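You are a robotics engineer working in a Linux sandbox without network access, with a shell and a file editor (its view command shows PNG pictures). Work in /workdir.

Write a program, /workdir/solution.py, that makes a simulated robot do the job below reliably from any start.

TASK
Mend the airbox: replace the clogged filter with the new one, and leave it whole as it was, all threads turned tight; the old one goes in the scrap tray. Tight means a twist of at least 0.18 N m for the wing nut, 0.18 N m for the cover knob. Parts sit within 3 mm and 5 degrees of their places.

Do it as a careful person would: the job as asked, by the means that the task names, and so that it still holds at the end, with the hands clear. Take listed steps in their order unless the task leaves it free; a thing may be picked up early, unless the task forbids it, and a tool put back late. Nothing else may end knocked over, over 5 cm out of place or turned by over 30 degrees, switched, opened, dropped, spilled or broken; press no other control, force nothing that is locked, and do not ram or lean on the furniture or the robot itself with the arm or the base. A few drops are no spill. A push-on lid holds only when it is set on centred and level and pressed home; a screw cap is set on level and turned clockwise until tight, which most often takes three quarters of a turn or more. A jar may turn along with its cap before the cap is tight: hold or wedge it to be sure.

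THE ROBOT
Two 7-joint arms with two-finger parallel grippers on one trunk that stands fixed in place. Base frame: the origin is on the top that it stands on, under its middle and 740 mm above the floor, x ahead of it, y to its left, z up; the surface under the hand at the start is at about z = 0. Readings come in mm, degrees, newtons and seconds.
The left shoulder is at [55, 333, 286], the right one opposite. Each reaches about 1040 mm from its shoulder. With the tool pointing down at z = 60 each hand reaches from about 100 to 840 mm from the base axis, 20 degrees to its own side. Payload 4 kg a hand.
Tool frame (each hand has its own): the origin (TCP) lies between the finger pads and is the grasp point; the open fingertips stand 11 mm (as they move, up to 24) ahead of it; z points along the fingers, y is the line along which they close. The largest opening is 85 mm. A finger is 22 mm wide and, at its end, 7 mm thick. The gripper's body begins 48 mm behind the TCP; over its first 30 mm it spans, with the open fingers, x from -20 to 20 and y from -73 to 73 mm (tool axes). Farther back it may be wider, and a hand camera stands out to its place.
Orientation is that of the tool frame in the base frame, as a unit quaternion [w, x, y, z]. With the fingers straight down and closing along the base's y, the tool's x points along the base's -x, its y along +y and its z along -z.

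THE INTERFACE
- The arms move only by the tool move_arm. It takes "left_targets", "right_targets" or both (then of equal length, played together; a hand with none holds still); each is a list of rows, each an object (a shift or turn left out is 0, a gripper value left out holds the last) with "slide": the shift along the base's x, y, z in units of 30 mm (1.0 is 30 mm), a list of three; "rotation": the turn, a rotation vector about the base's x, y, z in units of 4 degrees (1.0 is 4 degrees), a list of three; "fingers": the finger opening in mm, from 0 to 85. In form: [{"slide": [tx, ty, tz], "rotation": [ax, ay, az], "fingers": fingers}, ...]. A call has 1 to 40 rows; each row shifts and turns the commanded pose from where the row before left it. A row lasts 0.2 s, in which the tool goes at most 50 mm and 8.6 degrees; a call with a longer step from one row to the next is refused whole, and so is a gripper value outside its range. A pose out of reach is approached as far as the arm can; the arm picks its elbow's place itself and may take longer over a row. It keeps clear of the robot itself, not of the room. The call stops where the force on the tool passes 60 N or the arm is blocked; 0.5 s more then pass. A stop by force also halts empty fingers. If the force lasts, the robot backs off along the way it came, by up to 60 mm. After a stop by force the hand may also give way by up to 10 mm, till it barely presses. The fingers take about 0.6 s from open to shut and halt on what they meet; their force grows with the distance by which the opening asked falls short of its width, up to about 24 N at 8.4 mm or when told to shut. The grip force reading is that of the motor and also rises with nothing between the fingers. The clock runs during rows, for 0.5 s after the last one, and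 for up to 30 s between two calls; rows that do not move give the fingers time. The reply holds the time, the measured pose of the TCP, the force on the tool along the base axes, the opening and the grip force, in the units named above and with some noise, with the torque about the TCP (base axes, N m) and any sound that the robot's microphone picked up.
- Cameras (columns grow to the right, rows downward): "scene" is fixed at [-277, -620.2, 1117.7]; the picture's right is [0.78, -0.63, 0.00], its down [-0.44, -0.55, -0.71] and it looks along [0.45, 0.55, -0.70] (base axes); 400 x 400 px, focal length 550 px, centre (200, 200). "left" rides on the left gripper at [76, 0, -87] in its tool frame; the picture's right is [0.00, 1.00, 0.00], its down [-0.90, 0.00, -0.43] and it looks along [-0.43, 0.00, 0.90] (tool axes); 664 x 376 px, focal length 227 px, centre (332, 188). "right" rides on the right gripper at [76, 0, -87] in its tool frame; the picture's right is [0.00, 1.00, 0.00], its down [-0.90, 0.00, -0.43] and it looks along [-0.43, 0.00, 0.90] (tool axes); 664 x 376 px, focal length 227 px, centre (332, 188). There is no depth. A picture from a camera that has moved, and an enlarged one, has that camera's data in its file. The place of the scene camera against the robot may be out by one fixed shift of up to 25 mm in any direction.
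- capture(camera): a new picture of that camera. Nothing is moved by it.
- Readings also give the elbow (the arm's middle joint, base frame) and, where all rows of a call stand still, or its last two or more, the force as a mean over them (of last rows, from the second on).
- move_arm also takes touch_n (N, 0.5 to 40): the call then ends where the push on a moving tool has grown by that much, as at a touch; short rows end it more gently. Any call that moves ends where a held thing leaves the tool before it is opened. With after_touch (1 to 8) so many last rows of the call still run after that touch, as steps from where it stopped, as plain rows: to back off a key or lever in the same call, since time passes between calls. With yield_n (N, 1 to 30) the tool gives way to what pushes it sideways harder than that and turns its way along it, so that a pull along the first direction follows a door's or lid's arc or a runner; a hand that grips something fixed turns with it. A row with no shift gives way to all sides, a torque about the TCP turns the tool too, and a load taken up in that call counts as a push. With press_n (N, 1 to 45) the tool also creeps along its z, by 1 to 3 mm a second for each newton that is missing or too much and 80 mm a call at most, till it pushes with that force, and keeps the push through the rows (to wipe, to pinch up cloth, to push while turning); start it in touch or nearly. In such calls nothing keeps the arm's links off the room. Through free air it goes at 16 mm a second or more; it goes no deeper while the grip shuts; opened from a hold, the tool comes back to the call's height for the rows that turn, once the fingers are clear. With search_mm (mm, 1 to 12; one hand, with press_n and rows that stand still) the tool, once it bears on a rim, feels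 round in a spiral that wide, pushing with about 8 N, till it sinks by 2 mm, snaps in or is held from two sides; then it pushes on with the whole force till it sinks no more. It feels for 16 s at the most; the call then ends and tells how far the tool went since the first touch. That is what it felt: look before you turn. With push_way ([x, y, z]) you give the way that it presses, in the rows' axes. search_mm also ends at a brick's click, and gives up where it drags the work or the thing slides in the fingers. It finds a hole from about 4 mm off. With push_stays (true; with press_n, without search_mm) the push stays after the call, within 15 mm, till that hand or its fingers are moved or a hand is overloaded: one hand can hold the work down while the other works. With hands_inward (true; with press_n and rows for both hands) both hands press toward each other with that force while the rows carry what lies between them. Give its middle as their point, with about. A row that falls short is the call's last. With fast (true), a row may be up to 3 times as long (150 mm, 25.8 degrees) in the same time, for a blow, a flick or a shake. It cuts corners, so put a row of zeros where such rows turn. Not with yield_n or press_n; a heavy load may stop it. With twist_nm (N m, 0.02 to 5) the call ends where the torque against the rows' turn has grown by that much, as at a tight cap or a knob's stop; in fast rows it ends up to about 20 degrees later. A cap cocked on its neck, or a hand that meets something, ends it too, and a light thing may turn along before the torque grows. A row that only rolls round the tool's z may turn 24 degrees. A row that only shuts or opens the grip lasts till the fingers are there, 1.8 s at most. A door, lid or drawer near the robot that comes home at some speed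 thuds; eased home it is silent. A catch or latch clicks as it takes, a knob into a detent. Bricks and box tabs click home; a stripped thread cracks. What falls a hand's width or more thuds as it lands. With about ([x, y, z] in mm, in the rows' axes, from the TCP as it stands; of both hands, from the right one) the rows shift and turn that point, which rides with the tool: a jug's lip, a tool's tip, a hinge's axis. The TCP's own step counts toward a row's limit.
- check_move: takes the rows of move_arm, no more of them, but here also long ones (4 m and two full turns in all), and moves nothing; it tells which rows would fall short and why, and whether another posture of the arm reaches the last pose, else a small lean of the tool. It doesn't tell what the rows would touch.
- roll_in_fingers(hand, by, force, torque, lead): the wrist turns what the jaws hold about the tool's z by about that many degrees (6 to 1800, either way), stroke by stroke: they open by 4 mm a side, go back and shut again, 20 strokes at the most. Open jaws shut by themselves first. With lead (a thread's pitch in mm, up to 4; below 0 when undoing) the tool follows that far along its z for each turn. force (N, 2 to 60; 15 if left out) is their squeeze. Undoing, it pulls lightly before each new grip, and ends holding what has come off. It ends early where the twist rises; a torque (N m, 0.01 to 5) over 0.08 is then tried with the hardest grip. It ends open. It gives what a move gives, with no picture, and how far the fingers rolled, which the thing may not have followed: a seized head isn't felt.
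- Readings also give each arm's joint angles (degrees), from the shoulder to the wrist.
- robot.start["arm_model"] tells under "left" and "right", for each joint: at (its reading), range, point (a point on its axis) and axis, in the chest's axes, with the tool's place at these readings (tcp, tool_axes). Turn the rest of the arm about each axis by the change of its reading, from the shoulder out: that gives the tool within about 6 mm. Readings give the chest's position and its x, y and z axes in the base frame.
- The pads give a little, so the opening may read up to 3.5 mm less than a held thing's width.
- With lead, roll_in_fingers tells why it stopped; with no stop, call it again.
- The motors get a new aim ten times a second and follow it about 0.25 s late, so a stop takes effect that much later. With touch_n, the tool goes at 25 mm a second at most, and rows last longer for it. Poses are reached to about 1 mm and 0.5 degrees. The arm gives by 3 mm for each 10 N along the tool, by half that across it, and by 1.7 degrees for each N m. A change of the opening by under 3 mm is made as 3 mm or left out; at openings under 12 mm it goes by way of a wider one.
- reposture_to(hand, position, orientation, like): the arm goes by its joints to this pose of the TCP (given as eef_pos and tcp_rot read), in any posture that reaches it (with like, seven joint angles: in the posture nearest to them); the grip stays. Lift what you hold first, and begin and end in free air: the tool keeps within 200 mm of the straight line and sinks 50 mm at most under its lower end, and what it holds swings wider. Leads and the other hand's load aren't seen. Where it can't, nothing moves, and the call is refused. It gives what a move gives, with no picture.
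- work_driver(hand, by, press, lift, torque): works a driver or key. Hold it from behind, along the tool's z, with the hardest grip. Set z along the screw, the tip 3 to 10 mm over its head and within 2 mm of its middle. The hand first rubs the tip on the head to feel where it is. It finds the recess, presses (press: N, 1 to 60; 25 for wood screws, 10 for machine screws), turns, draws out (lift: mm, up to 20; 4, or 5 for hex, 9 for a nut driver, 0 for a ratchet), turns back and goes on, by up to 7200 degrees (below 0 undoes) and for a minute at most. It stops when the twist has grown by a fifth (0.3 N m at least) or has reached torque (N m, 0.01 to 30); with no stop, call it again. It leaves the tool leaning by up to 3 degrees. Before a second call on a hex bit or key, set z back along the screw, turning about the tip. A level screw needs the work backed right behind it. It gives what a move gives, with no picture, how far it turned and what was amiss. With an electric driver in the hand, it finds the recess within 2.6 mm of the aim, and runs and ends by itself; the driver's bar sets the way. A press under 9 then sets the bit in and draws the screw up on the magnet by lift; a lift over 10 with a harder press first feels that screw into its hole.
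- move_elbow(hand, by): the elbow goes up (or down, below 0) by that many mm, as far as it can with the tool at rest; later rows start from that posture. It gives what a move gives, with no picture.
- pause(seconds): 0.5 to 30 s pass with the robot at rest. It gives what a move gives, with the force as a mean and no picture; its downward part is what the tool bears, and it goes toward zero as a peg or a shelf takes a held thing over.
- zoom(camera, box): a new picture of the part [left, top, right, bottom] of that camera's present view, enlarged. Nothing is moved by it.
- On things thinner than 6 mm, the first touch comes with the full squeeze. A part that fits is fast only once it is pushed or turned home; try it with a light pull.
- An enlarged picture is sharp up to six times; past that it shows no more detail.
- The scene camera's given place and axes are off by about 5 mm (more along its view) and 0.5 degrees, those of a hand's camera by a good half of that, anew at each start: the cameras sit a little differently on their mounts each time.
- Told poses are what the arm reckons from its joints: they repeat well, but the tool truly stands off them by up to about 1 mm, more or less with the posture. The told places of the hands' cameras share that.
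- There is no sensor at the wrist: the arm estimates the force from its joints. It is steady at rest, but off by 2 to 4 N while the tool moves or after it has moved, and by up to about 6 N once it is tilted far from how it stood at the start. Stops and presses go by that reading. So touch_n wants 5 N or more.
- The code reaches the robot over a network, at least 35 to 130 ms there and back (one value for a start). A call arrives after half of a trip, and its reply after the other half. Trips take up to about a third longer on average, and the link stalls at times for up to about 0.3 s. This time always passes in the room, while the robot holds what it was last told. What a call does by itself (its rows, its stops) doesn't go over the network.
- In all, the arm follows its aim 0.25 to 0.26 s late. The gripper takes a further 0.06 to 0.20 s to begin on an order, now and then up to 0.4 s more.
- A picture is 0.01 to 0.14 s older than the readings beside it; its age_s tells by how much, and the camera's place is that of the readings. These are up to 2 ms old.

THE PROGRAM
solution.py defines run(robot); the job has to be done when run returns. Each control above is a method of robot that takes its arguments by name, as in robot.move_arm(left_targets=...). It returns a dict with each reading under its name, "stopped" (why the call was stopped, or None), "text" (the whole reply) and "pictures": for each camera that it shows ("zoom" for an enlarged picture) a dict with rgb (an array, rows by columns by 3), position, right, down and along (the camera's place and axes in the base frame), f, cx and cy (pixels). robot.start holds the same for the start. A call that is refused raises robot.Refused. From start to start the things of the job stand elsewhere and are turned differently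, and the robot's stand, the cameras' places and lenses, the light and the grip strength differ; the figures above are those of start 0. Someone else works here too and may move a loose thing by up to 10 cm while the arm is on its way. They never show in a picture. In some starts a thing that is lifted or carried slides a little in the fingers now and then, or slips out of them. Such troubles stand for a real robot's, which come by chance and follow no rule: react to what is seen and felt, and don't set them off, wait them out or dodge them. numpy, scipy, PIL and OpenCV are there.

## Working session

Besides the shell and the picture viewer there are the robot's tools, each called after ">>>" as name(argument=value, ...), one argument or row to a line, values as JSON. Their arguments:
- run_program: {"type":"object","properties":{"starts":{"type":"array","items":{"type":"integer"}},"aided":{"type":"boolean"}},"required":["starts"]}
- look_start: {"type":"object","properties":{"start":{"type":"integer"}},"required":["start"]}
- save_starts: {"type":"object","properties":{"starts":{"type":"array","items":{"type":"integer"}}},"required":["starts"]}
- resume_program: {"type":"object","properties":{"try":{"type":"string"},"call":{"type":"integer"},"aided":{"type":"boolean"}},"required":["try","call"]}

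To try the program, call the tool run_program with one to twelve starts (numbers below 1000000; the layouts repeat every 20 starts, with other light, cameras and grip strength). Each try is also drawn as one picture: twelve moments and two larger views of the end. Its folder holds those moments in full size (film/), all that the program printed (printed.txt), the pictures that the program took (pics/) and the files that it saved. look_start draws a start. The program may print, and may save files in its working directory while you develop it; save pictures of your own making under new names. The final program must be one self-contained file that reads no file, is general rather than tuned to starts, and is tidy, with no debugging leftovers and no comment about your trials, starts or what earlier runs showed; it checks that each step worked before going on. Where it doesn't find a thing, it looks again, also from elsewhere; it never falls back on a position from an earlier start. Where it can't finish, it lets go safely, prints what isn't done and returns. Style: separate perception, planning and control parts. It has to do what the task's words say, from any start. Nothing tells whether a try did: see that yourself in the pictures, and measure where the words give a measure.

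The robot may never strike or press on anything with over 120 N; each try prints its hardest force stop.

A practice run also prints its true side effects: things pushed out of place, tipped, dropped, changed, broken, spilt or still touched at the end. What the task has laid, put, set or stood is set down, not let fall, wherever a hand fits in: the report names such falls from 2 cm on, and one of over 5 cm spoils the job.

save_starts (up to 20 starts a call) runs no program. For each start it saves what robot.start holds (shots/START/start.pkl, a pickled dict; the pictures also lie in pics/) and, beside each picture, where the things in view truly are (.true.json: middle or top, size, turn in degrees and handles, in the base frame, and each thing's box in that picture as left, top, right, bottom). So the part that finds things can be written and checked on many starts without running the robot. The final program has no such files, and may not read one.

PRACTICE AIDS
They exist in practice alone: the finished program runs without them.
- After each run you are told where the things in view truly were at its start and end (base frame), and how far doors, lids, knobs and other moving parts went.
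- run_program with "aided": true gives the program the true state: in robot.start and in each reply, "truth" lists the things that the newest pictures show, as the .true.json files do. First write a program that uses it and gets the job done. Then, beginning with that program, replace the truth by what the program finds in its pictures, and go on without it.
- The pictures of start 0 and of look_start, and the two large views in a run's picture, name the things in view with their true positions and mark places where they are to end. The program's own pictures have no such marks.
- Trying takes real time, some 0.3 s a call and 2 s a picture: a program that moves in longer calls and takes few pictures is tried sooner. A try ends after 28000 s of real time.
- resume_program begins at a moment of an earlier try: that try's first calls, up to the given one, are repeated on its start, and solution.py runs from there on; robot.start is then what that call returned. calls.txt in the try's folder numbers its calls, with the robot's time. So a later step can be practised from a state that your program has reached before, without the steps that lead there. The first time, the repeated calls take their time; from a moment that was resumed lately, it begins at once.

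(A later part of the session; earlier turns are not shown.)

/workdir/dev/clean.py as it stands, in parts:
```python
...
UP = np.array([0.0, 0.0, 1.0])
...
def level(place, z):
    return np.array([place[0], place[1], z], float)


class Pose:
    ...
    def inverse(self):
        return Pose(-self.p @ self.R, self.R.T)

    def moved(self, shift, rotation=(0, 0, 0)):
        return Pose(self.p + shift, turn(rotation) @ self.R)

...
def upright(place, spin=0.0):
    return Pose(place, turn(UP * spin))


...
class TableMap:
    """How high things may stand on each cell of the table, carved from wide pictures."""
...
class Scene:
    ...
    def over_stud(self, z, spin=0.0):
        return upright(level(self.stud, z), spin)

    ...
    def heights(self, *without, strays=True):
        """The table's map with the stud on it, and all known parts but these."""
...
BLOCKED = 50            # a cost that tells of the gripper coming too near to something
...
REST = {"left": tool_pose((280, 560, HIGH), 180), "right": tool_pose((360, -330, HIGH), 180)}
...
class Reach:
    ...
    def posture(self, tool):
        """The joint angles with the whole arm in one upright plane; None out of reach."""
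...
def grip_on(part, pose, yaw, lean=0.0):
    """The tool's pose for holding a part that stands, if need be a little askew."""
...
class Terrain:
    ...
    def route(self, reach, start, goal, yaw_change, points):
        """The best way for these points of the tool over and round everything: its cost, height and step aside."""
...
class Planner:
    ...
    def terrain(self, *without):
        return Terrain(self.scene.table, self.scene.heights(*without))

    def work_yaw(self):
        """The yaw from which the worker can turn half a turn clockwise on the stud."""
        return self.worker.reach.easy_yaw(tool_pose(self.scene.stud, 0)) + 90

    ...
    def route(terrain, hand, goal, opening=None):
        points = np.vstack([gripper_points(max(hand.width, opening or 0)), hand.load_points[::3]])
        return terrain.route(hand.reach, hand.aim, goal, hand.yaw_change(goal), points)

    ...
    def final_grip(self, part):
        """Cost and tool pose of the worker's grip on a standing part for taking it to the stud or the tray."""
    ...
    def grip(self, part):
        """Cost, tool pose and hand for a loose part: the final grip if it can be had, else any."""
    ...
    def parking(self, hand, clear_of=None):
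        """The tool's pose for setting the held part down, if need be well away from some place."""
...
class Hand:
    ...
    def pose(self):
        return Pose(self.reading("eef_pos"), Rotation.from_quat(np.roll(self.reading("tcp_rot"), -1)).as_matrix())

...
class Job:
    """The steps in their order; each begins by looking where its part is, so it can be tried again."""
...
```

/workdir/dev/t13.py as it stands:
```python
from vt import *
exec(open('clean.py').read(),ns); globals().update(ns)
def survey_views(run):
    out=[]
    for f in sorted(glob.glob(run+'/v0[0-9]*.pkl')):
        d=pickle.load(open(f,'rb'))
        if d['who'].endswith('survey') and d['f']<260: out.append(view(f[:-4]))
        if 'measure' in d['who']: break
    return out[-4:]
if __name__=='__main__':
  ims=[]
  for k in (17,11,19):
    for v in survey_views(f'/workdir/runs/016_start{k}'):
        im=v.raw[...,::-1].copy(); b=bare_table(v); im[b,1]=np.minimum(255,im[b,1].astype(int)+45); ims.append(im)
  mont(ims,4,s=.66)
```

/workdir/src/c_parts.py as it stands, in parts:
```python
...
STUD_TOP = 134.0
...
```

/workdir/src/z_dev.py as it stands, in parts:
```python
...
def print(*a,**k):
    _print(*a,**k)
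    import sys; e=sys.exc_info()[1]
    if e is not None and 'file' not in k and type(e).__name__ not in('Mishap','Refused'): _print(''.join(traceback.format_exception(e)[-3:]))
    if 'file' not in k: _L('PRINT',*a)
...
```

>>> run_program(
  starts=[140,141,142,143,144,145,146,147,148,149,151,157],
)

```text
start 140: the program ran to its end; ended at 1096 s after 647 calls; force stops 0; side effects: none; picture: runs/034_start140/film.png
truly, at the start (base frame, mm): new filter middle [425.0, 236.0, 25.0], turned -55.0 degrees; airbox cover middle [250.0, 150.0, 80.0], turned -90.0 degrees; cover knob middle [250.0, 150.0, 136.0], turned -90.0 degrees; scrap tray top [370.0, -230.0, 4.0], turned -90.0 degrees; ball bearing middle [290.0, -90.0, 7.0], turned -85.0 degrees; scrap tray middle [370.0, -230.0, 15.0], turned -90.0 degrees; leaflet middle [612.0, 242.0, 133.0], turned -89.0 degrees
truly, at the end (base frame, mm): new filter middle [250.0, 150.0, 61.0], turned -1.0 degrees; airbox cover middle [250.0, 150.0, 80.0], turned -90.0 degrees; cover knob middle [250.0, 150.0, 136.0], turned -75.0 degrees; clogged filter middle [372.0, -231.0, 29.0], turned -165.0 degrees; scrap tray top [370.0, -230.0, 4.0], turned -90.0 degrees; scrap tray middle [370.0, -230.0, 15.0], turned -90.0 degrees
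The wing nut holds 0.77 N m.
The cover knob holds 0.54 N m.
The airbox is mended.

start 141: the program ran to its end; ended at 1135 s after 692 calls; force stops 0; side effects: none; picture: runs/034_start141/film.png
truly, at the start (base frame, mm): new filter middle [165.0, 319.0, 25.0], turned -180.0 degrees; airbox cover middle [150.0, 50.0, 80.0], turned -90.0 degrees; cover knob middle [150.0, 50.0, 136.0], turned -90.0 degrees; scrap tray top [270.0, -330.0, 4.0], turned -90.0 degrees; spray can middle [590.0, 550.0, 98.0], turned -100.0 degrees; leaflet middle [476.0, 17.0, 133.0], turned -107.0 degrees
truly, at the end (base frame, mm): new filter middle [151.0, 50.0, 61.0], turned -162.0 degrees; airbox cover middle [150.0, 50.0, 80.0], turned -90.0 degrees; cover knob middle [150.0, 50.0, 135.0], turned -126.0 degrees; clogged filter middle [272.0, -329.0, 29.0], turned 120.0 degrees; scrap tray top [270.0, -330.0, 4.0], turned -90.0 degrees; oil bottle middle [570.0, -430.0, 102.0], turned -80.0 degrees; scrap tray middle [270.0, -330.0, 15.0], turned -90.0 degrees
The wing nut holds 0.85 N m.
The cover knob holds 0.51 N m.
The airbox is mended.

start 142: the program ran to its end; ended at 1148 s after 665 calls; force stops 0; side effects: none; picture: runs/034_start142/film.png
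truly, at the start (base frame, mm): new filter middle [306.0, -39.0, 25.0], turned -51.0 degrees; airbox cover middle [200.0, -50.0, 80.0], turned -90.0 degrees; cover knob middle [200.0, -50.0, 136.0], turned -90.0 degrees; scrap tray top [320.0, -430.0, 4.0], turned -90.0 degrees; oil bottle middle [620.0, -530.0, 102.0], turned -80.0 degrees; scrap tray middle [320.0, -430.0, 15.0], turned -90.0 degrees; leaflet middle [545.0, 149.0, 133.0], turned -79.0 degrees; ball bearing middle [240.0, -290.0, 7.0], turned -85.0 degrees
truly, at the end (base frame, mm): new filter middle [200.0, -50.0, 61.0], turned 74.0 degrees; airbox cover middle [200.0, -51.0, 80.0], turned -91.0 degrees; cover knob middle [200.0, -50.0, 136.0], turned -121.0 degrees; clogged filter middle [325.0, -428.0, 29.0], turned 153.0 degrees; scrap tray top [320.0, -430.0, 4.0], turned -90.0 degrees; scrap tray middle [320.0, -430.0, 15.0], turned -90.0 degrees; ball bearing middle [240.0, -290.0, 7.0], turned -85.0 degrees
take off the wing nut: it slipped out of the fingers
take off the retainer: it slipped out of the fingers
take off the retainer: it slipped out of the fingers
The wing nut holds 0.79 N m.
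The cover knob holds 0.62 N m.
The airbox is mended.

start 143: the program ran to its end; ended at 1111 s after 663 calls; force stops 0; side effects: none; picture: runs/034_start143/film.png
truly, at the start (base frame, mm): new filter middle [320.0, 273.0, 25.0], turned 65.0 degrees; airbox cover middle [200.0, 100.0, 80.0], turned -90.0 degrees; cover knob middle [200.0, 100.0, 136.0], turned -90.0 degrees; scrap tray top [320.0, -280.0, 4.0], turned -90.0 degrees; leaflet middle [557.0, 80.0, 133.0], turned -94.0 degrees; ball bearing middle [240.0, -140.0, 7.0], turned -85.0 degrees
truly, at the end (base frame, mm): new filter middle [201.0, 100.0, 61.0], turned 63.0 degrees; airbox cover middle [200.0, 101.0, 80.0], turned -90.0 degrees; cover knob middle [200.0, 100.0, 136.0], turned -119.0 degrees; clogged filter middle [323.0, -279.0, 29.0], turned 75.0 degrees; scrap tray top [320.0, -280.0, 4.0], turned -90.0 degrees; scrap tray middle [320.0, -280.0, 15.0], turned -90.0 degrees
The wing nut holds 0.77 N m.
The cover knob holds 0.60 N m.
The airbox is mended.

start 144: the program ran to its end; ended at 1188 s after 724 calls; force stops 0; side effects: none; picture: runs/034_start144/film.png
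truly, at the start (base frame, mm): new filter middle [331.0, 351.0, 25.0], turned -113.0 degrees; airbox cover middle [200.0, 150.0, 80.0], turned -90.0 degrees; cover knob middle [200.0, 150.0, 136.0], turned -90.0 degrees; scrap tray top [320.0, -230.0, 4.0], turned -90.0 degrees; ball bearing middle [240.0, -90.0, 7.0], turned -85.0 degrees; scrap tray middle [320.0, -230.0, 15.0], turned -90.0 degrees; leaflet middle [577.0, 367.0, 133.0], turned -86.0 degrees
truly, at the end (base frame, mm): new filter middle [201.0, 150.0, 61.0], turned -98.0 degrees; airbox cover middle [200.0, 150.0, 80.0], turned -91.0 degrees; cover knob middle [200.0, 150.0, 136.0], turned -161.0 degrees; clogged filter middle [322.0, -230.0, 29.0], turned 76.0 degrees; scrap tray top [320.0, -230.0, 4.0], turned -90.0 degrees; oil bottle middle [620.0, -330.0, 102.0], turned -80.0 degrees; scrap tray middle [320.0, -230.0, 15.0], turned -90.0 degrees
The wing nut holds 0.87 N m.
The cover knob holds 0.94 N m.
The airbox is mended.

start 145: the program ran to its end; ended at 1119 s after 675 calls; force stops 0; side effects: none; picture: runs/034_start145/film.png
truly, at the start (base frame, mm): new filter middle [243.0, 462.0, 25.0], turned 7.0 degrees; airbox cover middle [250.0, 150.0, 80.0], turned -90.0 degrees; cover knob middle [250.0, 150.0, 136.0], turned -90.0 degrees; scrap tray top [370.0, -230.0, 4.0], turned -90.0 degrees; leaflet middle [516.0, 349.0, 133.0], turned -100.0 degrees; spray can middle [690.0, 650.0, 98.0], turned -100.0 degrees
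truly, at the end (base frame, mm): new filter middle [250.0, 150.0, 61.0], turned 16.0 degrees; airbox cover middle [250.0, 150.0, 80.0], turned -90.0 degrees; wing nut middle [250.0, 150.0, 107.0], turned -41.0 degrees; cover knob middle [250.0, 150.0, 136.0], turned -86.0 degrees; clogged filter middle [370.0, -227.0, 29.0], turned -165.0 degrees; scrap tray top [370.0, -230.0, 4.0], turned -90.0 degrees; scrap tray middle [370.0, -230.0, 15.0], turned -90.0 degrees
The wing nut holds 0.76 N m.
The cover knob holds 0.60 N m.
The airbox is mended.

start 146: the program ran to its end; ended at 1193 s after 703 calls; force stops 0; side effects: none; picture: runs/034_start146/film.png
truly, at the start (base frame, mm): new filter middle [362.0, 444.0, 25.0], turned 11.0 degrees; airbox cover middle [283.0, 212.0, 80.0], turned -135.0 degrees; cover knob middle [283.0, 212.0, 136.0], turned -135.0 degrees; scrap tray top [99.0, -141.0, 4.0], turned -135.0 degrees; leaflet middle [592.0, 156.0, 133.0], turned -147.0 degrees
truly, at the end (base frame, mm): new filter middle [283.0, 212.0, 61.0], turned 19.0 degrees; filter retainer middle [282.0, 212.0, 92.0], turned -138.0 degrees; airbox cover middle [283.0, 213.0, 80.0], turned -135.0 degrees; cover knob middle [283.0, 212.0, 136.0], turned -157.0 degrees; clogged filter middle [98.0, -141.0, 29.0], turned 120.0 degrees; scrap tray top [99.0, -141.0, 4.0], turned -135.0 degrees; oil bottle middle [240.0, -424.0, 102.0], turned -125.0 degrees
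take off the retainer: it slipped out of the fingers
The wing nut holds 0.97 N m.
The cover knob holds 0.42 N m.
The airbox is mended.

start 147: the program ran to its end; ended at 1145 s after 700 calls; force stops 0; side effects: none; picture: runs/034_start147/film.png
truly, at the start (base frame, mm): new filter middle [258.0, 256.0, 25.0], turned 24.0 degrees; airbox cover middle [200.0, -50.0, 80.0], turned -90.0 degrees; cover knob middle [200.0, -50.0, 136.0], turned -90.0 degrees; scrap tray top [320.0, -430.0, 4.0], turned -90.0 degrees; leaflet middle [544.0, 134.0, 133.0], turned -78.0 degrees; ball bearing middle [240.0, -290.0, 7.0], turned -85.0 degrees; scrap tray middle [320.0, -430.0, 15.0], turned -90.0 degrees
truly, at the end (base frame, mm): new filter middle [200.0, -50.0, 61.0], turned 28.0 degrees; airbox cover middle [200.0, -49.0, 80.0], turned -90.0 degrees; cover knob middle [200.0, -50.0, 136.0], turned -26.0 degrees; clogged filter middle [321.0, -431.0, 29.0], turned 45.0 degrees; scrap tray top [320.0, -430.0, 4.0], turned -90.0 degrees; scrap tray middle [320.0, -430.0, 15.0], turned -90.0 degrees; ball bearing middle [240.0, -290.0, 7.0], turned -85.0 degrees
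take off the retainer: it slipped out of the fingers
put on the retainer: it slipped out of the fingers
The wing nut holds 0.51 N m.
The cover knob holds 0.60 N m.
The airbox is mended.

start 148: the program ran to its end; ended at 1083 s after 646 calls; force stops 0; side effects: none; picture: runs/034_start148/film.png
truly, at the start (base frame, mm): new filter middle [221.0, 322.0, 25.0], turned 12.0 degrees; airbox cover middle [200.0, -50.0, 80.0], turned -90.0 degrees; cover knob middle [200.0, -50.0, 136.0], turned -90.0 degrees; scrap tray top [320.0, -430.0, 4.0], turned -90.0 degrees; leaflet middle [507.0, 62.0, 133.0], turned -70.0 degrees; ball bearing middle [240.0, -290.0, 7.0], turned -85.0 degrees; scrap tray middle [320.0, -430.0, 15.0], turned -90.0 degrees
truly, at the end (base frame, mm): new filter middle [200.0, -50.0, 61.0], turned 45.0 degrees; airbox cover middle [200.0, -50.0, 80.0], turned -90.0 degrees; cover knob middle [200.0, -50.0, 136.0], turned -122.0 degrees; clogged filter middle [323.0, -428.0, 29.0], turned 150.0 degrees; scrap tray top [320.0, -430.0, 4.0], turned -90.0 degrees; scrap tray middle [320.0, -430.0, 15.0], turned -90.0 degrees; ball bearing middle [240.0, -290.0, 7.0], turned -85.0 degrees
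The wing nut holds 0.68 N m.
The cover knob holds 0.79 N m.
The airbox is mended.

start 149: the program ran to its end; ended at 1072 s after 640 calls; force stops 0; side effects: none; picture: runs/034_start149/film.png
truly, at the start (base frame, mm): new filter middle [224.0, 262.0, 25.0], turned -89.0 degrees; airbox cover middle [200.0, 0.0, 80.0], turned -90.0 degrees; cover knob middle [200.0, 0.0, 136.0], turned -90.0 degrees; scrap tray top [320.0, -380.0, 4.0], turned -90.0 degrees; leaflet middle [491.0, 137.0, 133.0], turned -95.0 degrees; ball bearing middle [240.0, -240.0, 7.0], turned -85.0 degrees; scrap tray middle [320.0, -380.0, 15.0], turned -90.0 degrees; oil bottle middle [620.0, -480.0, 102.0], turned -80.0 degrees
truly, at the end (base frame, mm): new filter middle [200.0, 0.0, 61.0], turned -38.0 degrees; airbox cover middle [201.0, 0.0, 80.0], turned -90.0 degrees; cover knob middle [200.0, 0.0, 136.0], turned -81.0 degrees; clogged filter middle [323.0, -380.0, 29.0], turned 150.0 degrees; scrap tray top [320.0, -380.0, 4.0], turned -90.0 degrees; scrap tray middle [320.0, -380.0, 15.0], turned -90.0 degrees; ball bearing middle [240.0, -240.0, 7.0], turned -85.0 degrees; oil bottle middle [620.0, -480.0, 102.0], turned -80.0 degrees
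The wing nut holds 0.72 N m.
The cover knob holds 0.62 N m.
The airbox is mended.

start 151: the program ran to its end; ended at 1164 s after 685 calls; force stops 0; side effects: none; picture: runs/034_start151/film.png
truly, at the start (base frame, mm): new filter middle [234.0, 430.0, 25.0], turned 173.0 degrees; airbox cover middle [250.0, 150.0, 80.0], turned -90.0 degrees; cover knob middle [250.0, 150.0, 136.0], turned -90.0 degrees; scrap tray top [370.0, -230.0, 4.0], turned -90.0 degrees; leaflet middle [511.0, 365.0, 133.0], turned -93.0 degrees; ball bearing middle [290.0, -90.0, 7.0], turned -85.0 degrees; scrap tray middle [370.0, -230.0, 15.0], turned -90.0 degrees; spray can middle [690.0, 650.0, 98.0], turned -100.0 degrees
truly, at the end (base frame, mm): new filter middle [250.0, 150.0, 61.0], turned -178.0 degrees; airbox cover middle [250.0, 149.0, 80.0], turned -90.0 degrees; cover knob middle [250.0, 150.0, 136.0], turned -128.0 degrees; clogged filter middle [371.0, -229.0, 29.0], turned -164.0 degrees; scrap tray top [370.0, -230.0, 4.0], turned -90.0 degrees; scrap tray middle [370.0, -230.0, 15.0], turned -90.0 degrees; leaflet middle [511.0, 365.0, 133.0], turned -93.0 degrees
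The wing nut holds 0.96 N m.
The cover knob holds 1.04 N m.
The airbox is mended.

start 157: the program ran to its end; ended at 1151 s after 688 calls; force stops 0; side effects: none; picture: runs/034_start157/film.png
truly, at the start (base frame, mm): new filter middle [491.0, 378.0, 25.0], turned -119.0 degrees; airbox cover middle [283.0, 212.0, 80.0], turned -135.0 degrees; cover knob middle [283.0, 212.0, 136.0], turned -135.0 degrees; scrap tray top [99.0, -141.0, 4.0], turned -135.0 degrees; leaflet middle [496.0, 39.0, 133.0], turned -151.0 degrees; ball bearing middle [141.0, 14.0, 7.0], turned -130.0 degrees; scrap tray middle [99.0, -141.0, 15.0], turned -135.0 degrees
truly, at the end (base frame, mm): new filter middle [283.0, 212.0, 61.0], turned 16.0 degrees; airbox cover middle [282.0, 212.0, 80.0], turned -139.0 degrees; cover knob middle [283.0, 212.0, 136.0], turned -169.0 degrees; clogged filter middle [101.0, -141.0, 29.0], turned -75.0 degrees; scrap tray top [99.0, -141.0, 4.0], turned -135.0 degrees; oil bottle middle [240.0, -424.0, 102.0], turned -125.0 degrees
put on the new filter: the left arm did not get where it was sent
The wing nut holds 0.51 N m.
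The cover knob holds 0.50 N m.
The airbox is mended.
```

View /workdir/runs/034_start157/film.png

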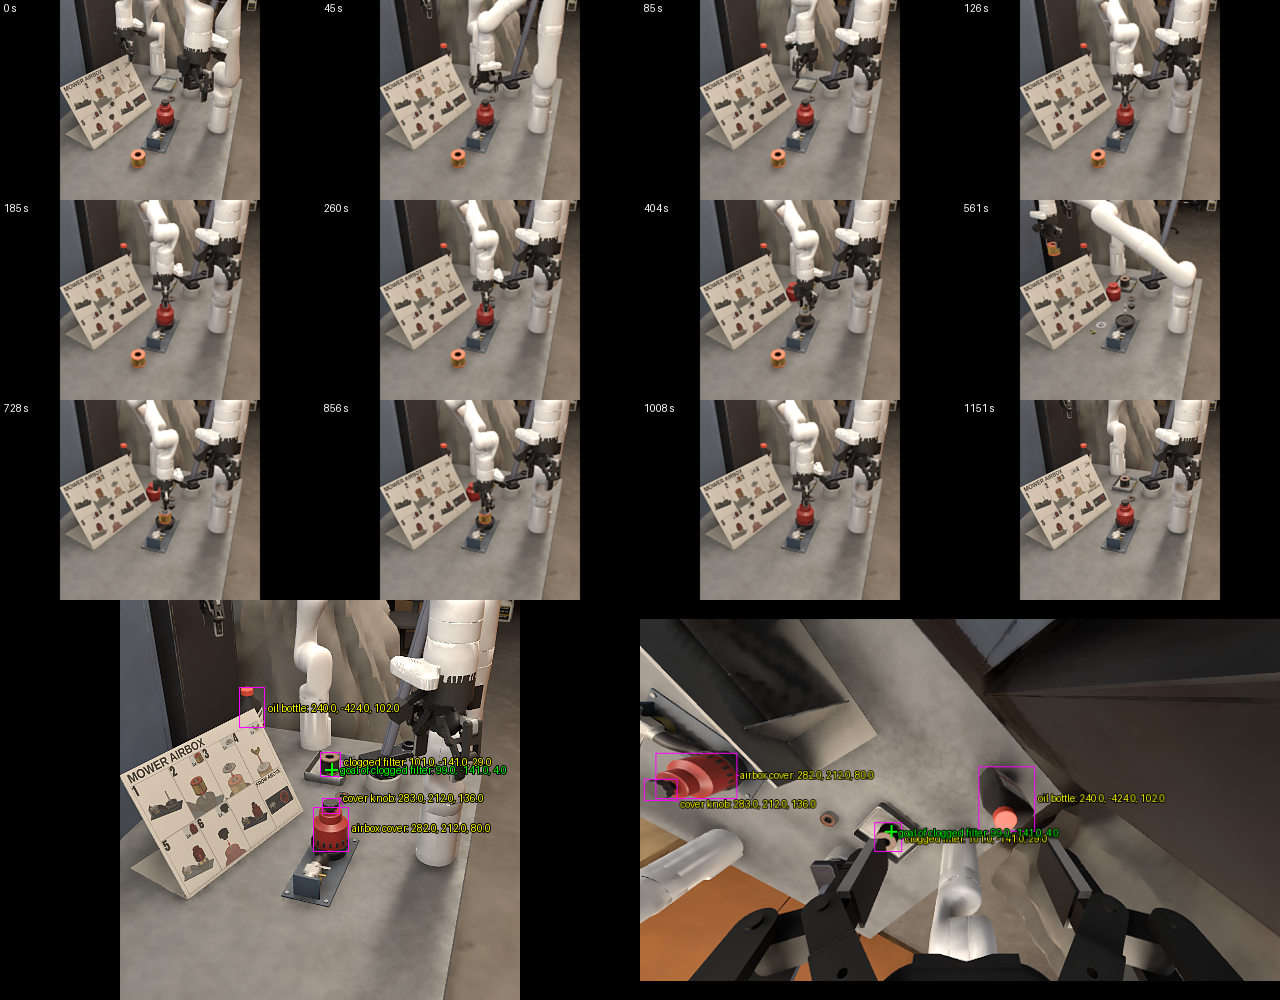

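```bash
cd /workdir; cp solution.py dev/banked_034.py; rm -rf dev/src_034; cp -r src dev/src_034; ls runs/034_start157 | head; sed -n 1,3p runs/034_start157/calls.txt | cut -c1-200
```

```text
calls.txt
film
film.png
pics
printed.txt
solution.py
1 1.3 s move_arm
2 9.5 s reposture_to
3 9.6 s capture
```

```bash
cd /workdir/dev; cat > t37.py <<'EOF'
from t13 import *
import os,re
start=pickle.load(open(sorted(glob.glob('/workdir/shots/*/start.pkl'))[0],'rb'))
class Rob: pass
def setup(run):
    r=Rob(); r.start=start; job=Job(r); sc=job.scene
    L=open(run+'/log.txt').read()
    t=TableMap([]); t.heights=np.load(run+'/heights.npy'); sc.table=t
    m=re.findall(r'^CAL .*',L,re.M)[-1]; c=eval(m[4:],{'array':np.array,'np':np})
    sc.stud=level(c[3],STUD_TOP); sc.knob.pose=upright(c[3]); sc.cover.pose=upright(c[2])
    for p in (sc.nut,sc.retainer,sc.old): p.pose=sc.over_stud(p.seat)
    ms=re.findall(r'spot new filter met (?:\[[^]]*\]|\S+) \[([^]]*)\]',L)
    sc.new.pose=upright(level(np.array(ms[-1].split(),float),0))
    rot=abs(sc.stud[0]-283)<5
    sc.tray.pose=upright(np.array([99,-141,0.]),45) if rot else upright(level(sc.stud+[120,-380,0],0),90)
    for h in job.hands.values(): h.aim=REST[h.side]
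    return job
def runs():
    out={}
    for run in sorted(glob.glob('/workdir/runs/03[0-3]_*')):
        if os.path.exists(run+'/heights.npy') and 'CAL (' in open(run+'/log.txt').read(): out.setdefault(int(run.split('start')[1])%20,[]).append(run)
    return out
def carry(job,part,hand,tool):
    hand.load,hand.hold,hand.span=part,tool.inverse()@part.pose,part.width
    hand.aim=tool.moved(UP*(12 if part.foot<10 else 144-part.foot)); hand.readings[hand.side+'_joint angles']=hand.reach.posture(hand.aim); hand.readings[hand.side+'_width']=part.width
    goal=job.planner.parking(hand); cost,z,aside=job.planner.route(job.planner.terrain(part),hand,goal)
    part.pose=goal@hand.hold; hand.load=None
    return '%s:%s(%.0f,%.0f) z%.0f c%.0f'%(part.name[:3] if part is not job.scene.knob else 'knob',hand.side[0],*part.pose.p[:2],z,cost)
if __name__=='__main__':
  for k,rs in sorted(runs().items()):
    for run in (rs if k in(6,17) else rs[-1:]):
        job=setup(run); sc=job.scene; pl=job.planner
        c0=pl.final_grip(sc.new)[0]; out=[]
        if c0>=BLOCKED:
            c,tool,hand=pl.grip(sc.new); out.append(carry(job,sc.new,hand,tool))
        for p in (sc.knob,sc.cover,sc.nut,sc.retainer): out.append(carry(job,p,job.worker,grip_on(p,p.pose,pl.work_yaw())))
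        print(k,'%.0f'%c0,' '.join(out),'then %.0f'%pl.final_grip(sc.new)[0])
EOF
python3 t37.py 2>&1 | tail -40
```

```text
0 4 knob:r(200,10) z174 c174 cov:r(400,90) z235 c236 win:r(380,-70) z170 c171 ret:r(480,-70) z173 c173 then 4
1 127 new:r(280,210) z70 c152 knob:r(300,70) z174 c174 cov:r(280,-30) z235 c236 win:r(360,210) z170 c172 ret:r(340,150) z173 c173 then 0
2 2 knob:r(360,-130) z174 c174 cov:r(360,70) z235 c236 win:r(400,-210) z170 c171 ret:r(320,190) z173 c173 then 1
3 2 knob:r(200,-50) z174 c174 cov:r(340,110) z235 c236 win:r(280,-30) z170 c171 ret:r(340,-90) z173 c173 then 2
4 inf new:r(340,210) z60 c67 knob:r(340,90) z174 c174 cov:r(180,-10) z235 c236 win:r(340,-10) z170 c171 ret:r(420,30) z173 c173 then 0
5 inf new:l(340,10) z207 c212 knob:r(220,-10) z174 c174 cov:r(460,30) z235 c236 win:r(380,-90) z170 c171 ret:r(500,-110) z173 c173 then 1
6 inf new:l(240,50) z208 c209 knob:r(300,-30) z174 c176 cov:r(380,-110) z235 c241 win:r(180,130) z170 c173 ret:r(240,-70) z173 c175 then 0
6 inf new:l(240,50) z208 c209 knob:r(300,-30) z174 c176 cov:r(380,-110) z235 c241 win:r(180,130) z170 c173 ret:r(240,-70) z173 c175 then 0
6 inf new:l(240,50) z208 c209 knob:r(320,-10) z174 c176 cov:r(380,-110) z235 c241 win:r(180,130) z170 c172 ret:r(240,-70) z173 c175 then 0
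7 0 knob:r(340,-50) z174 c174 cov:r(340,70) z235 c236 win:r(380,-130) z170 c171 ret:r(380,-210) z173 c173 then 0
8 inf new:r(180,210) z130 c132 knob:r(340,-50) z174 c174 cov:r(340,-170) z235 c236 win:r(320,50) z170 c171 ret:r(280,230) z173 c176 then 0
9 1 knob:r(320,-130) z174 c174 cov:r(420,-170) z235 c236 win:r(320,230) z170 c172 ret:r(520,-170) z173 c223 then 1
10 inf new:l(240,290) z60 c64 knob:r(300,70) z174 c174 cov:r(300,-50) z235 c236 win:r(280,150) z170 c171 ret:r(380,-150) z173 c173 then 1
11 inf new:l(200,-10) z207 c208 knob:r(380,30) z174 c174 cov:r(480,-10) z235 c236 win:r(300,30) z170 c171 ret:r(500,-130) z173 c173 then 0
12 inf new:r(400,190) z60 c66 knob:r(200,10) z174 c174 cov:r(400,70) z235 c236 win:r(280,-10) z170 c171 ret:r(400,-70) z173 c173 then 1
13 6 knob:r(220,-10) z174 c174 cov:r(380,30) z235 c236 win:r(280,10) z170 c171 ret:r(500,30) z173 c174 then 1
14 inf new:r(320,230) z60 c60 knob:r(320,90) z174 c174 cov:r(340,-10) z235 c236 win:r(340,-170) z170 c171 ret:r(420,-110) z173 c173 then 1
15 inf new:l(340,150) z86 c143 knob:r(360,50) z174 c174 cov:r(340,-70) z235 c236 win:r(400,-170) z170 c171 ret:r(460,-110) z173 c173 then 0
16 inf new:r(240,250) z60 c62 knob:r(280,90) z222 c222 cov:r(300,-30) z235 c236 win:r(280,170) z222 c223 ret:r(360,-170) z222 c222 then 1
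17 inf new:l(440,190) z133 c133 knob:r(220,70) z174 c176 cov:r(220,-50) z235 c241 win:r(180,150) z170 c172 ret:r(200,290) z173 c181 then 1
17 inf new:l(440,190) z133 c133 knob:r(180,110) z174 c176 cov:r(220,-50) z235 c241 win:r(220,310) z170 c186 ret:r(240,70) z173 c175 then 1
17 inf new:l(440,190) z133 c133 knob:r(180,110) z174 c176 cov:r(220,-30) z235 c241 win:r(220,310) z170 c186 ret:r(240,70) z173 c175 then 1
17 inf new:l(440,190) z133 c133 knob:r(180,110) z174 c176 cov:r(220,-50) z235 c241 win:r(220,310) z170 c186 ret:r(240,70) z173 c175 then 1
17 inf new:l(440,190) z133 c133 knob:r(180,110) z174 c176 cov:r(220,-30) z235 c241 win:r(220,310) z170 c186 ret:r(240,70) z173 c175 then 1
17 inf new:l(420,190) z133 c133 knob:r(220,70) z174 c176 cov:r(260,-150) z235 c291 win:r(200,-30) z170 c172 ret:r(180,130) z173 c175 then 1
18 inf new:r(280,230) z66 c69 knob:r(280,-70) z174 c174 cov:r(300,50) z235 c236 win:r(300,-130) z170 c171 ret:r(280,150) z173 c173 then 0
19 inf new:l(280,-50) z207 c260 knob:r(360,-130) z174 c174 cov:r(320,50) z235 c236 win:r(180,-50) z170 c171 ret:r(460,-150) z173 c173 then 0
```

```bash
cd /workdir && cmp solution.py dev/banked_034.py && echo same && wc -l solution.py && diff -rq src dev/src_034; python3 dev/unused.py | grep -v free | head
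```

```text
same
2105 solution.py
unused []
undefined []
```

```bash
cd /workdir && cat src/i_job.py
```

```text
# ======================================================================================
# Skills: perception, planning and control working together
# ======================================================================================

class Skill:
    """What every skill works with; the worker is the hand that does all work on the airbox."""

    def __init__(self, sight, planner, mover):
        self.sight, self.planner, self.mover = sight, planner, mover
        self.scene, self.hands, self.worker = planner.scene, planner.hands, planner.worker


class Finding(Skill):
    """Goes and looks for things."""

    surveys = 0

    def survey(self):
        """Map the table from high up, from other places each time; find airbox, new filter and tray."""
        scene, views = self.scene, []
        shift = 45 * heading(140 * self.surveys) * (self.surveys > 0)
        self.surveys += 1
        for side, tool in STATIONS:
            hand = self.hands[side]
            self.mover.fly(hand, tool.moved(shift))
            views.append(hand.look())
            for part, z in ((scene.cover, scene.cover.seat), (scene.new, 0)):
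                part.pose = part.pose or self.sight.spot(hand, views[-1], part, z)
            if hand is not self.worker:
                self.mover.rest(hand)
        scene.chart(views, [hand.reach.shoulder for hand in self.hands.values()])

    def measure(self, hand):
        """Look at the airbox from all sides, to learn the stud's place and that of this hand's camera."""
        scene, views = self.scene, []
        hand.mount, yaw = Pose(), hand.reach.easy_yaw(tool_pose(scene.stud, 0))
        for turned, z in ((150, 290), (110, 195), (20, 195), (-70, 195), (-130, 290), (-150, 195)):
            self.mover.travel(hand, tool_pose(level(scene.stud, z), yaw + turned), 85)
            views.append(hand.look(level(scene.stud, 115), 60))
        found = calibrate(views, scene.cover, scene.knob)
        if found is None:
            scene.cover.pose = scene.stud = None
            self.survey()
            raise Mishap("the cover and its knob were not seen clearly")
        hand.mount, scene.cover.pose, scene.knob.pose = found
        scene.stud = level(scene.knob.pose.p, STUD_TOP)
        for part in (scene.nut, scene.retainer, scene.old):
            part.pose = scene.over_stud(part.seat)

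    def inspect(self, part):
        """Go and look at the part from close above; tells whether it is where it was thought to be."""
        stud, hand = self.scene.stud, self.worker
        if self.scene.on_stud(part.pose):
            above = max(STUD_TOP, part.seat + part.shape.height) + 32
            yaw = tool_yaw(hand.aim) if apart(hand.aim.p, stud) < 20 else self.planner.work_yaw()
            self.mover.travel(hand, tool_pose(level(stud, above), yaw), part.opening)
            return self.sight.on_stud(part) or self.sight.snagged(part)
        part.pose = part.righted
        _, tool, hand = self.planner.grip(part)
        self.mover.travel(hand, tool.moved(UP * HOVER), part.opening)
        self.sight.note_strays(hand)
        _, tool, hand = self.planner.grip(part)
        self.mover.travel(hand, self.planner.outlook(part, tool), part.opening)
        return self.sight.resting(hand, part)

    def sightings(self, part, last):
        """Go from lookout to lookout; yields the clear sights of a lost part at once, the doubtful ones last."""
        doubtful = []
        for hand, tool in self.planner.lookouts(last):
            self.mover.travel(hand, tool, 85)
            merit, pose = self.sight.scan(hand, part, last)
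            if merit > FAIR_MERIT:
                yield pose
            elif merit > LEAST_MERIT:
                doubtful.append((merit, pose))
        for _, pose in sorted(doubtful, key=lambda fit: -fit[0]):
            yield pose

    def locate(self, part):
        """Go and look at the part where it was last; if it is not there, search for it."""
        scene, last = self.scene, part.pose
        if part.lost and apart(last.p, scene.stud) < 30:
            part.pose = scene.over_stud(part.seat)
        if (not part.lost or scene.on_stud(part.pose)) and self.inspect(part):
            return
        for pose in self.sightings(part, last.p):
            part.pose, part.lost = pose, False
            scene.table.mark_strays(part.middle, part.shape.bound + 45, False)
            try:
                if self.inspect(part):
                    return
            except Mishap as mishap:
                print(f"looking for the {part.name}: {mishap}")
                part.lost = True
                for hand in self.hands.values():
                    hand.withdraw()
        part.pose = last
        raise Mishap("it is nowhere to be seen")


class Handling(Skill):
    """Picks loose parts up and sets them down."""

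    def __init__(self, finding):
        super().__init__(finding.sight, finding.planner, finding.mover)
        self.finding = finding

    def take(self, part):
        """Get a loose part, just seen, into the worker's final grip; stand it elsewhere first if need be."""
        for _ in range(6):
            cost, tool, hand = self.planner.grip(part)
            if self.planner.final_grip(part)[0] < BLOCKED:
                self.mover.grasp(hand, part, tool)
                hand.rise(12, step=4)
                return
            if cost < BLOCKED or not (self.clear_hindrance(part) or self.shove(part)):
                self.carry_aside(hand, part, tool)
            self.finding.locate(part)
        raise Mishap("it could not be got hold of from above")

    def carry_aside(self, hand, part, tool, clear_of=None):
        """Take a loose part with this grip and stand it on a free spot."""
        self.mover.grasp(hand, part, tool)
        hand.rise(12, step=4)
        self.sight.in_hand(hand)
        self.park(hand, clear_of)

    def clear_hindrance(self, part):
        """Set aside a loose part that keeps the fingers from this one; tells whether there was any."""
        other = self.planner.hindrance(part)
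        if other is None:
            return False
        self.finding.locate(other)
        cost, tool, hand = self.planner.grip(other)
        if cost < BLOCKED:
            self.carry_aside(hand, other, tool, part.middle)
        return cost < BLOCKED

    def shove(self, part):
        """Push a hemmed-in part into the open with the shut fingers; tells whether there was room to."""
        cost, tool, hand = self.planner.shove(part)
        if cost >= BLOCKED:
            return False
        shift = SHOVE * unit(level(part.middle - tool.p, 0))
        self.mover.travel(hand, tool.moved(UP * 30), 0)
        if hand.feel_down(tool.p[2]):
            raise Mishap("the fingers met something on their way down")
        part.lost = True
        hand.move(tool.moved(shift), step=4, touch_n=10)
        part.pose, part.lost = part.pose.moved(level(hand.pose.p - tool.p, 0) - shift / 8), False
        hand.move(hand.aim.moved(-shift / 15))
        hand.rise(LOOK_RISE, step=15)
        return True

    def park(self, hand, clear_of=None):
        """Set the held part down on a free spot, if need be well away from some place."""
        table, shape = self.scene.table, hand.load.shape
        for _ in range(4):
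            tool = self.planner.parking(hand, clear_of)
            self.mover.travel(hand, tool.moved(UP * 60))
            self.sight.note_strays(hand)
            if not table.strays[table.around((tool @ hand.hold)(shape.middle), shape.radius + 22)].any():
                break
        self.set_down(hand, 0)

    def put_in_tray(self):
        hand, part = self.worker, self.worker.load
        _, tool = self.planner.tray_setting(part, stance(part.shape, hand.hold, hand.span))
        if tool is None:
            raise Mishap("the arm cannot bring it to the tray")
        self.mover.travel(hand, tool.moved(UP * 70))
        hand.move(hand.aim.moved(self.sight.tray_shift(hand)))
        self.set_down(hand, TRAY_FLOOR)

    def set_down(self, hand, z):
        """Lower the held part till it bears on a surface at this height, and let go of it."""
        shape = hand.load.shape
        hand.rise(min(0, z + 30 - shape.lowest(hand.aim @ hand.hold)), step=22)
        for _ in range(3):
            pose = self.sight.in_hand(hand)
            place = level(pose(shape.middle), shape.lowest(pose) + 5)
            most = np.clip(185 - hand.aim.tilt, 30, MOST_LEAN)
            tool = upright(place, tool_yaw(hand.aim)) @ stance(shape, hand.hold, hand.span, most)
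            if hand.aim.angle_to(tool) > 2.5:
                hand.move(tool, step=10)
            if not hand.feel_down(hand.aim.p[2] - shape.lowest(hand.aim @ hand.hold) + z - 12):
                raise Mishap("it met no surface to stand on")
            leeway = 12 if tool.tilt < 140 else 5.5 if tool.tilt < 160 else 2.5
            if -max(leeway, 6) < shape.lowest(hand.pose @ hand.hold) - z < leeway:
                hand.release()
                hand.rise(LOOK_RISE, step=15)
                return
            hand.rise(8)
        self.scene.table.mark_strays(place, shape.radius, True)
        raise Mishap("something lies where it was to stand")


class Fitting(Skill):
    """Takes parts off the stud and puts them on it."""

    ENOUGH_TWIST, AIMED_TWIST = 0.28, 0.5       # N m; the task asks for 0.18

    def take(self, part):
        """Get a part, just seen on the stud, off it; ends holding it."""
        if part.pitch:
            self.unscrew(part)
        else:
            tool = self.planner.final_grip(part)[1] if part is self.scene.old else None
            self.mover.grasp(self.worker, part, tool or grip_on(part, part.pose, self.planner.work_yaw()))
        self.lift_off()

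    def lift_off(self):
        hand = self.worker
        hand.rise(np.clip(STUD_TOP - (hand.aim @ hand.hold).p[2], 0, 14), step=3)
        hand.rise(STUD_TOP + 10 - (hand.aim @ hand.hold).p[2], step=12)

    def slip_on(self, part):
        """Lower the held part over the stud to its seat or thread, feeling round if it catches."""
        scene, hand, end = self.scene, self.worker, part.thread or part.seat
        self.sight.in_hand(hand)
        spin = part.pose.spin + self.planner.work_yaw() - tool_yaw(hand.aim) if part.pitch or part is scene.new else 0
        self.mover.travel(hand, scene.over_stud(STUD_TOP + 10, spin) @ hand.hold.inverse())
        rounds = [np.zeros(3)] * 3 + [r * heading(a) for r in (0.8, 1.6) for a in (0, 180, 60, 240, 120, 300)]
        pose = self.sight.in_hand(hand)
        for offset in rounds:
            tool = scene.over_stud(pose.p[2], spin).moved(offset) @ hand.hold.inverse()
            hand.move(tool)
            hand.move(tool.moved(-UP * 1.5))
            hand.feel_down(hand.aim.p[2] - (pose.p[2] - end) - 2)
            pose = self.sight.in_hand(hand)
            if pose.p[2] < end + 1.3:
                return
            hand.rise(5)
            pose = pose.moved(UP * 5)
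        raise Mishap("it does not go over the stud")

    def regrip(self, part, wanted_yaw):
        """With open fingers round the part on the stud: roll to its flats and shut them."""
        hand, easy = self.worker, self.planner.work_yaw() - 90
        yaw = wanted_yaw + wrap(part.pose.spin - wanted_yaw, part.shape.period)
        tool = grip_on(part, self.scene.over_stud(part.pose.p[2]), yaw)
        joint = hand.reading("joint angles")[6]
        change = (yaw - easy) - (joint + wrap(tool_yaw(hand.aim) - easy - joint))
        if abs(change) > 1:
            hand.roll(change)
        if hand.aim.p[2] > tool.p[2] + 5:
            self.mover.grasp(hand, part, tool)
        else:
            hand.move(tool)
            hand.close(part)

    def is_caught(self):
        """Pull lightly: whether the thread holds the part."""
        hand = self.worker
        before = hand.pose.p[2]
        hand.rise(3)
        caught = hand.pose.p[2] - before < 1.5
        hand.rise(-3)
        return caught

    def check(self, part):
        if not self.sight.on_stud(part):
            raise Mishap("it is no longer on the stud")

    def unscrew(self, part):
        """Turn the part off its thread, half a turn at a time; ends holding it."""
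        hand = self.worker
        for _ in range(24):
            self.regrip(part, self.planner.work_yaw() - 180)
            hand.roll(180, part.pitch)
            if part.pose.p[2] > part.thread - 2.5 and not self.is_caught():
                return
            hand.release()
            self.check(part)
        raise Mishap("it does not come off its thread")

    def start_thread(self, part):
        """Turn the held part, resting on its thread, till the thread has taken it."""
        hand, stud = self.worker, self.scene.stud
        for _ in range(3):
            hand.rise(-1)
            hand.follow(hand.helix(stud, -180, part.pitch, 8), twist_nm=self.AIMED_TWIST)
            hand.rise(1)
            if self.is_caught():
                hand.release()
                self.check(part)
                return
            hand.follow(hand.helix(stud, wrap(self.planner.work_yaw() - tool_yaw(hand.aim) - 90) + 90, 0, 8))
            hand.feel_down(hand.aim.p[2] - 4)
        raise Mishap("its thread does not take")

    def wind_tight(self, part):
        """Turn on for half a turn at most, the last of it step by step; gives the twist that it then held."""
        hand = self.worker
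        start, shut = tool_yaw(hand.aim), hand.width
        hand.follow(hand.helix(hand.aim.p, -165, part.pitch, 3), twist_nm=0.3)
        twists = [0.0]
        while len(twists) < 12 and wrap(start - tool_yaw(hand.aim) - 90) < 95:
            hand.follow(hand.helix(hand.aim.p, -4, part.pitch, 4), linger=2)
            twists.append(hand.twist)
            if np.mean(twists[-2:]) > self.AIMED_TWIST or hand.width > shut + 0.7:
                break
        hand.release()
        return twists[-1] - hand.twist

    def tighten(self, part):
        """Run the part down its thread, and turn it till it has twice held enough twist."""
        hand, held = self.worker, []
        for _ in range(30):
            self.regrip(part, self.planner.work_yaw())
            if part.pose.p[2] - part.seat > part.pitch:
                hand.roll(-180, part.pitch, twist_nm=self.AIMED_TWIST)
                hand.release()
            else:
                held.append(self.wind_tight(part))
            self.check(part)
            if len(held) > 1 and min(held[-2:]) >= self.ENOUGH_TWIST and part.pose.p[2] < part.seat + 1.5:
                print(f"The {part.name} holds {held[-1]:.2f} N m.")
                return
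        raise Mishap("it does not get tight")


# ======================================================================================
# The job
# ======================================================================================

class Job:
    """The steps in their order; each begins by looking where its part is, so it can be tried again."""

    TRIES = 10

    def __init__(self, robot):
        readings = dict(robot.start)
        self.hands = {side: Hand(robot, side, readings) for side in ("right", "left")}
        self.worker, self.scene = self.hands["right"], Scene()
        self.sight = Sight(self.scene, self.worker)
        self.planner = Planner(self.scene, self.hands, self.worker)
        self.mover = Mover(self.planner)
        self.finding = Finding(self.sight, self.planner, self.mover)
        self.fitting = Fitting(self.sight, self.planner, self.mover)
        self.handling = Handling(self.finding)

    def steps(self):
        scene = self.scene
        stack = [scene.knob, scene.cover, scene.nut, scene.retainer]
        return [("look over the table", self.finding.survey),
                *((f"measure the airbox with the {side} camera", self.finding.measure, self.hands[side])
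                  for side in ("left", "right")),
                *((f"take off the {part.name}", self.take_off, part) for part in stack),
                ("put the clogged filter in the scrap tray", self.scrap, scene.old),
                *((f"put on the {part.name}", self.put_on, part) for part in [scene.new] + stack[::-1]),
                ("see that the clogged filter is still in the tray", self.scrap, scene.old)]

    def run(self):
        steps = self.steps()
        while steps and self.persist(*steps[0]):
            steps.pop(0)
        self.let_go()
        print("Not done: " + "; ".join(step[0] for step in steps) if steps else "The airbox is mended.")

    def persist(self, title, action, *subjects):
        """Try a step till it has worked, avoiding the grips that came to nothing; tells whether it has."""
        planner = self.planner
        planner.shunned = []
        for attempt in range(self.TRIES):
            planner.chosen = None
            try:
                action(*subjects)
                return True
            except Exception as mishap:     # a refused call or a fit that breaks down is a mishap, too
                print(f"{title}: {mishap}")
                planner.shunned += [planner.chosen] if planner.chosen else []
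                self.let_go(rest=attempt % 2 == 1)
        return False

    def let_go(self, rest=True):
        """Set down whatever is held, and get the hands clear."""
        for hand in self.hands.values():
            for action in [self.unload, Hand.withdraw] + [self.mover.rest] * rest:
                try:
                    action(hand)
                except Exception as mishap:
                    print(f"clearing the {hand.side} hand: {mishap}")

    def unload(self, hand):
        if hand.load and self.scene.on_stud(hand.pose @ hand.hold):
            if hand.load.pitch and self.fitting.is_caught():
                hand.release()
            else:
                self.fitting.lift_off()
        if hand.load:
            self.handling.park(hand)

    def pick_up(self, part):
        if self.scene.on_stud(part.pose):
            self.fitting.take(part)
        else:
            self.handling.take(part)

    def take_off(self, part):
        self.finding.locate(part)
        if not self.scene.is_aside(part):
            self.pick_up(part)
            self.handling.park(self.worker)
            if not self.sight.resting(self.worker, part):
                raise Mishap("it does not stand where it was put")

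    def scrap(self, part):
        scene = self.scene
        if scene.tray.pose is None:
            self.finding.survey()
        self.finding.locate(part)
        if part.fell or not scene.in_tray(part):
            self.pick_up(part)
            self.handling.put_in_tray()
            if not (self.sight.resting(self.worker, part) and scene.in_tray(part)):
                raise Mishap("it is not in the tray")

    def put_on(self, part):
        hand = self.worker
        self.finding.locate(part)
        if part.fell or not self.scene.is_fitted(part):
            self.pick_up(part)
            self.fitting.slip_on(part)
            if part.pitch:
                self.fitting.start_thread(part)
            else:
                hand.release()
                self.finding.locate(part)
        if part.pitch:
            self.fitting.tighten(part)
        elif not self.scene.is_fitted(part):
            raise Mishap("it is not seated")
        hand.rise(max(0, STUD_TOP + 45 - hand.aim.p[2]), step=15)


def run(robot):
    Job(robot).run()
```

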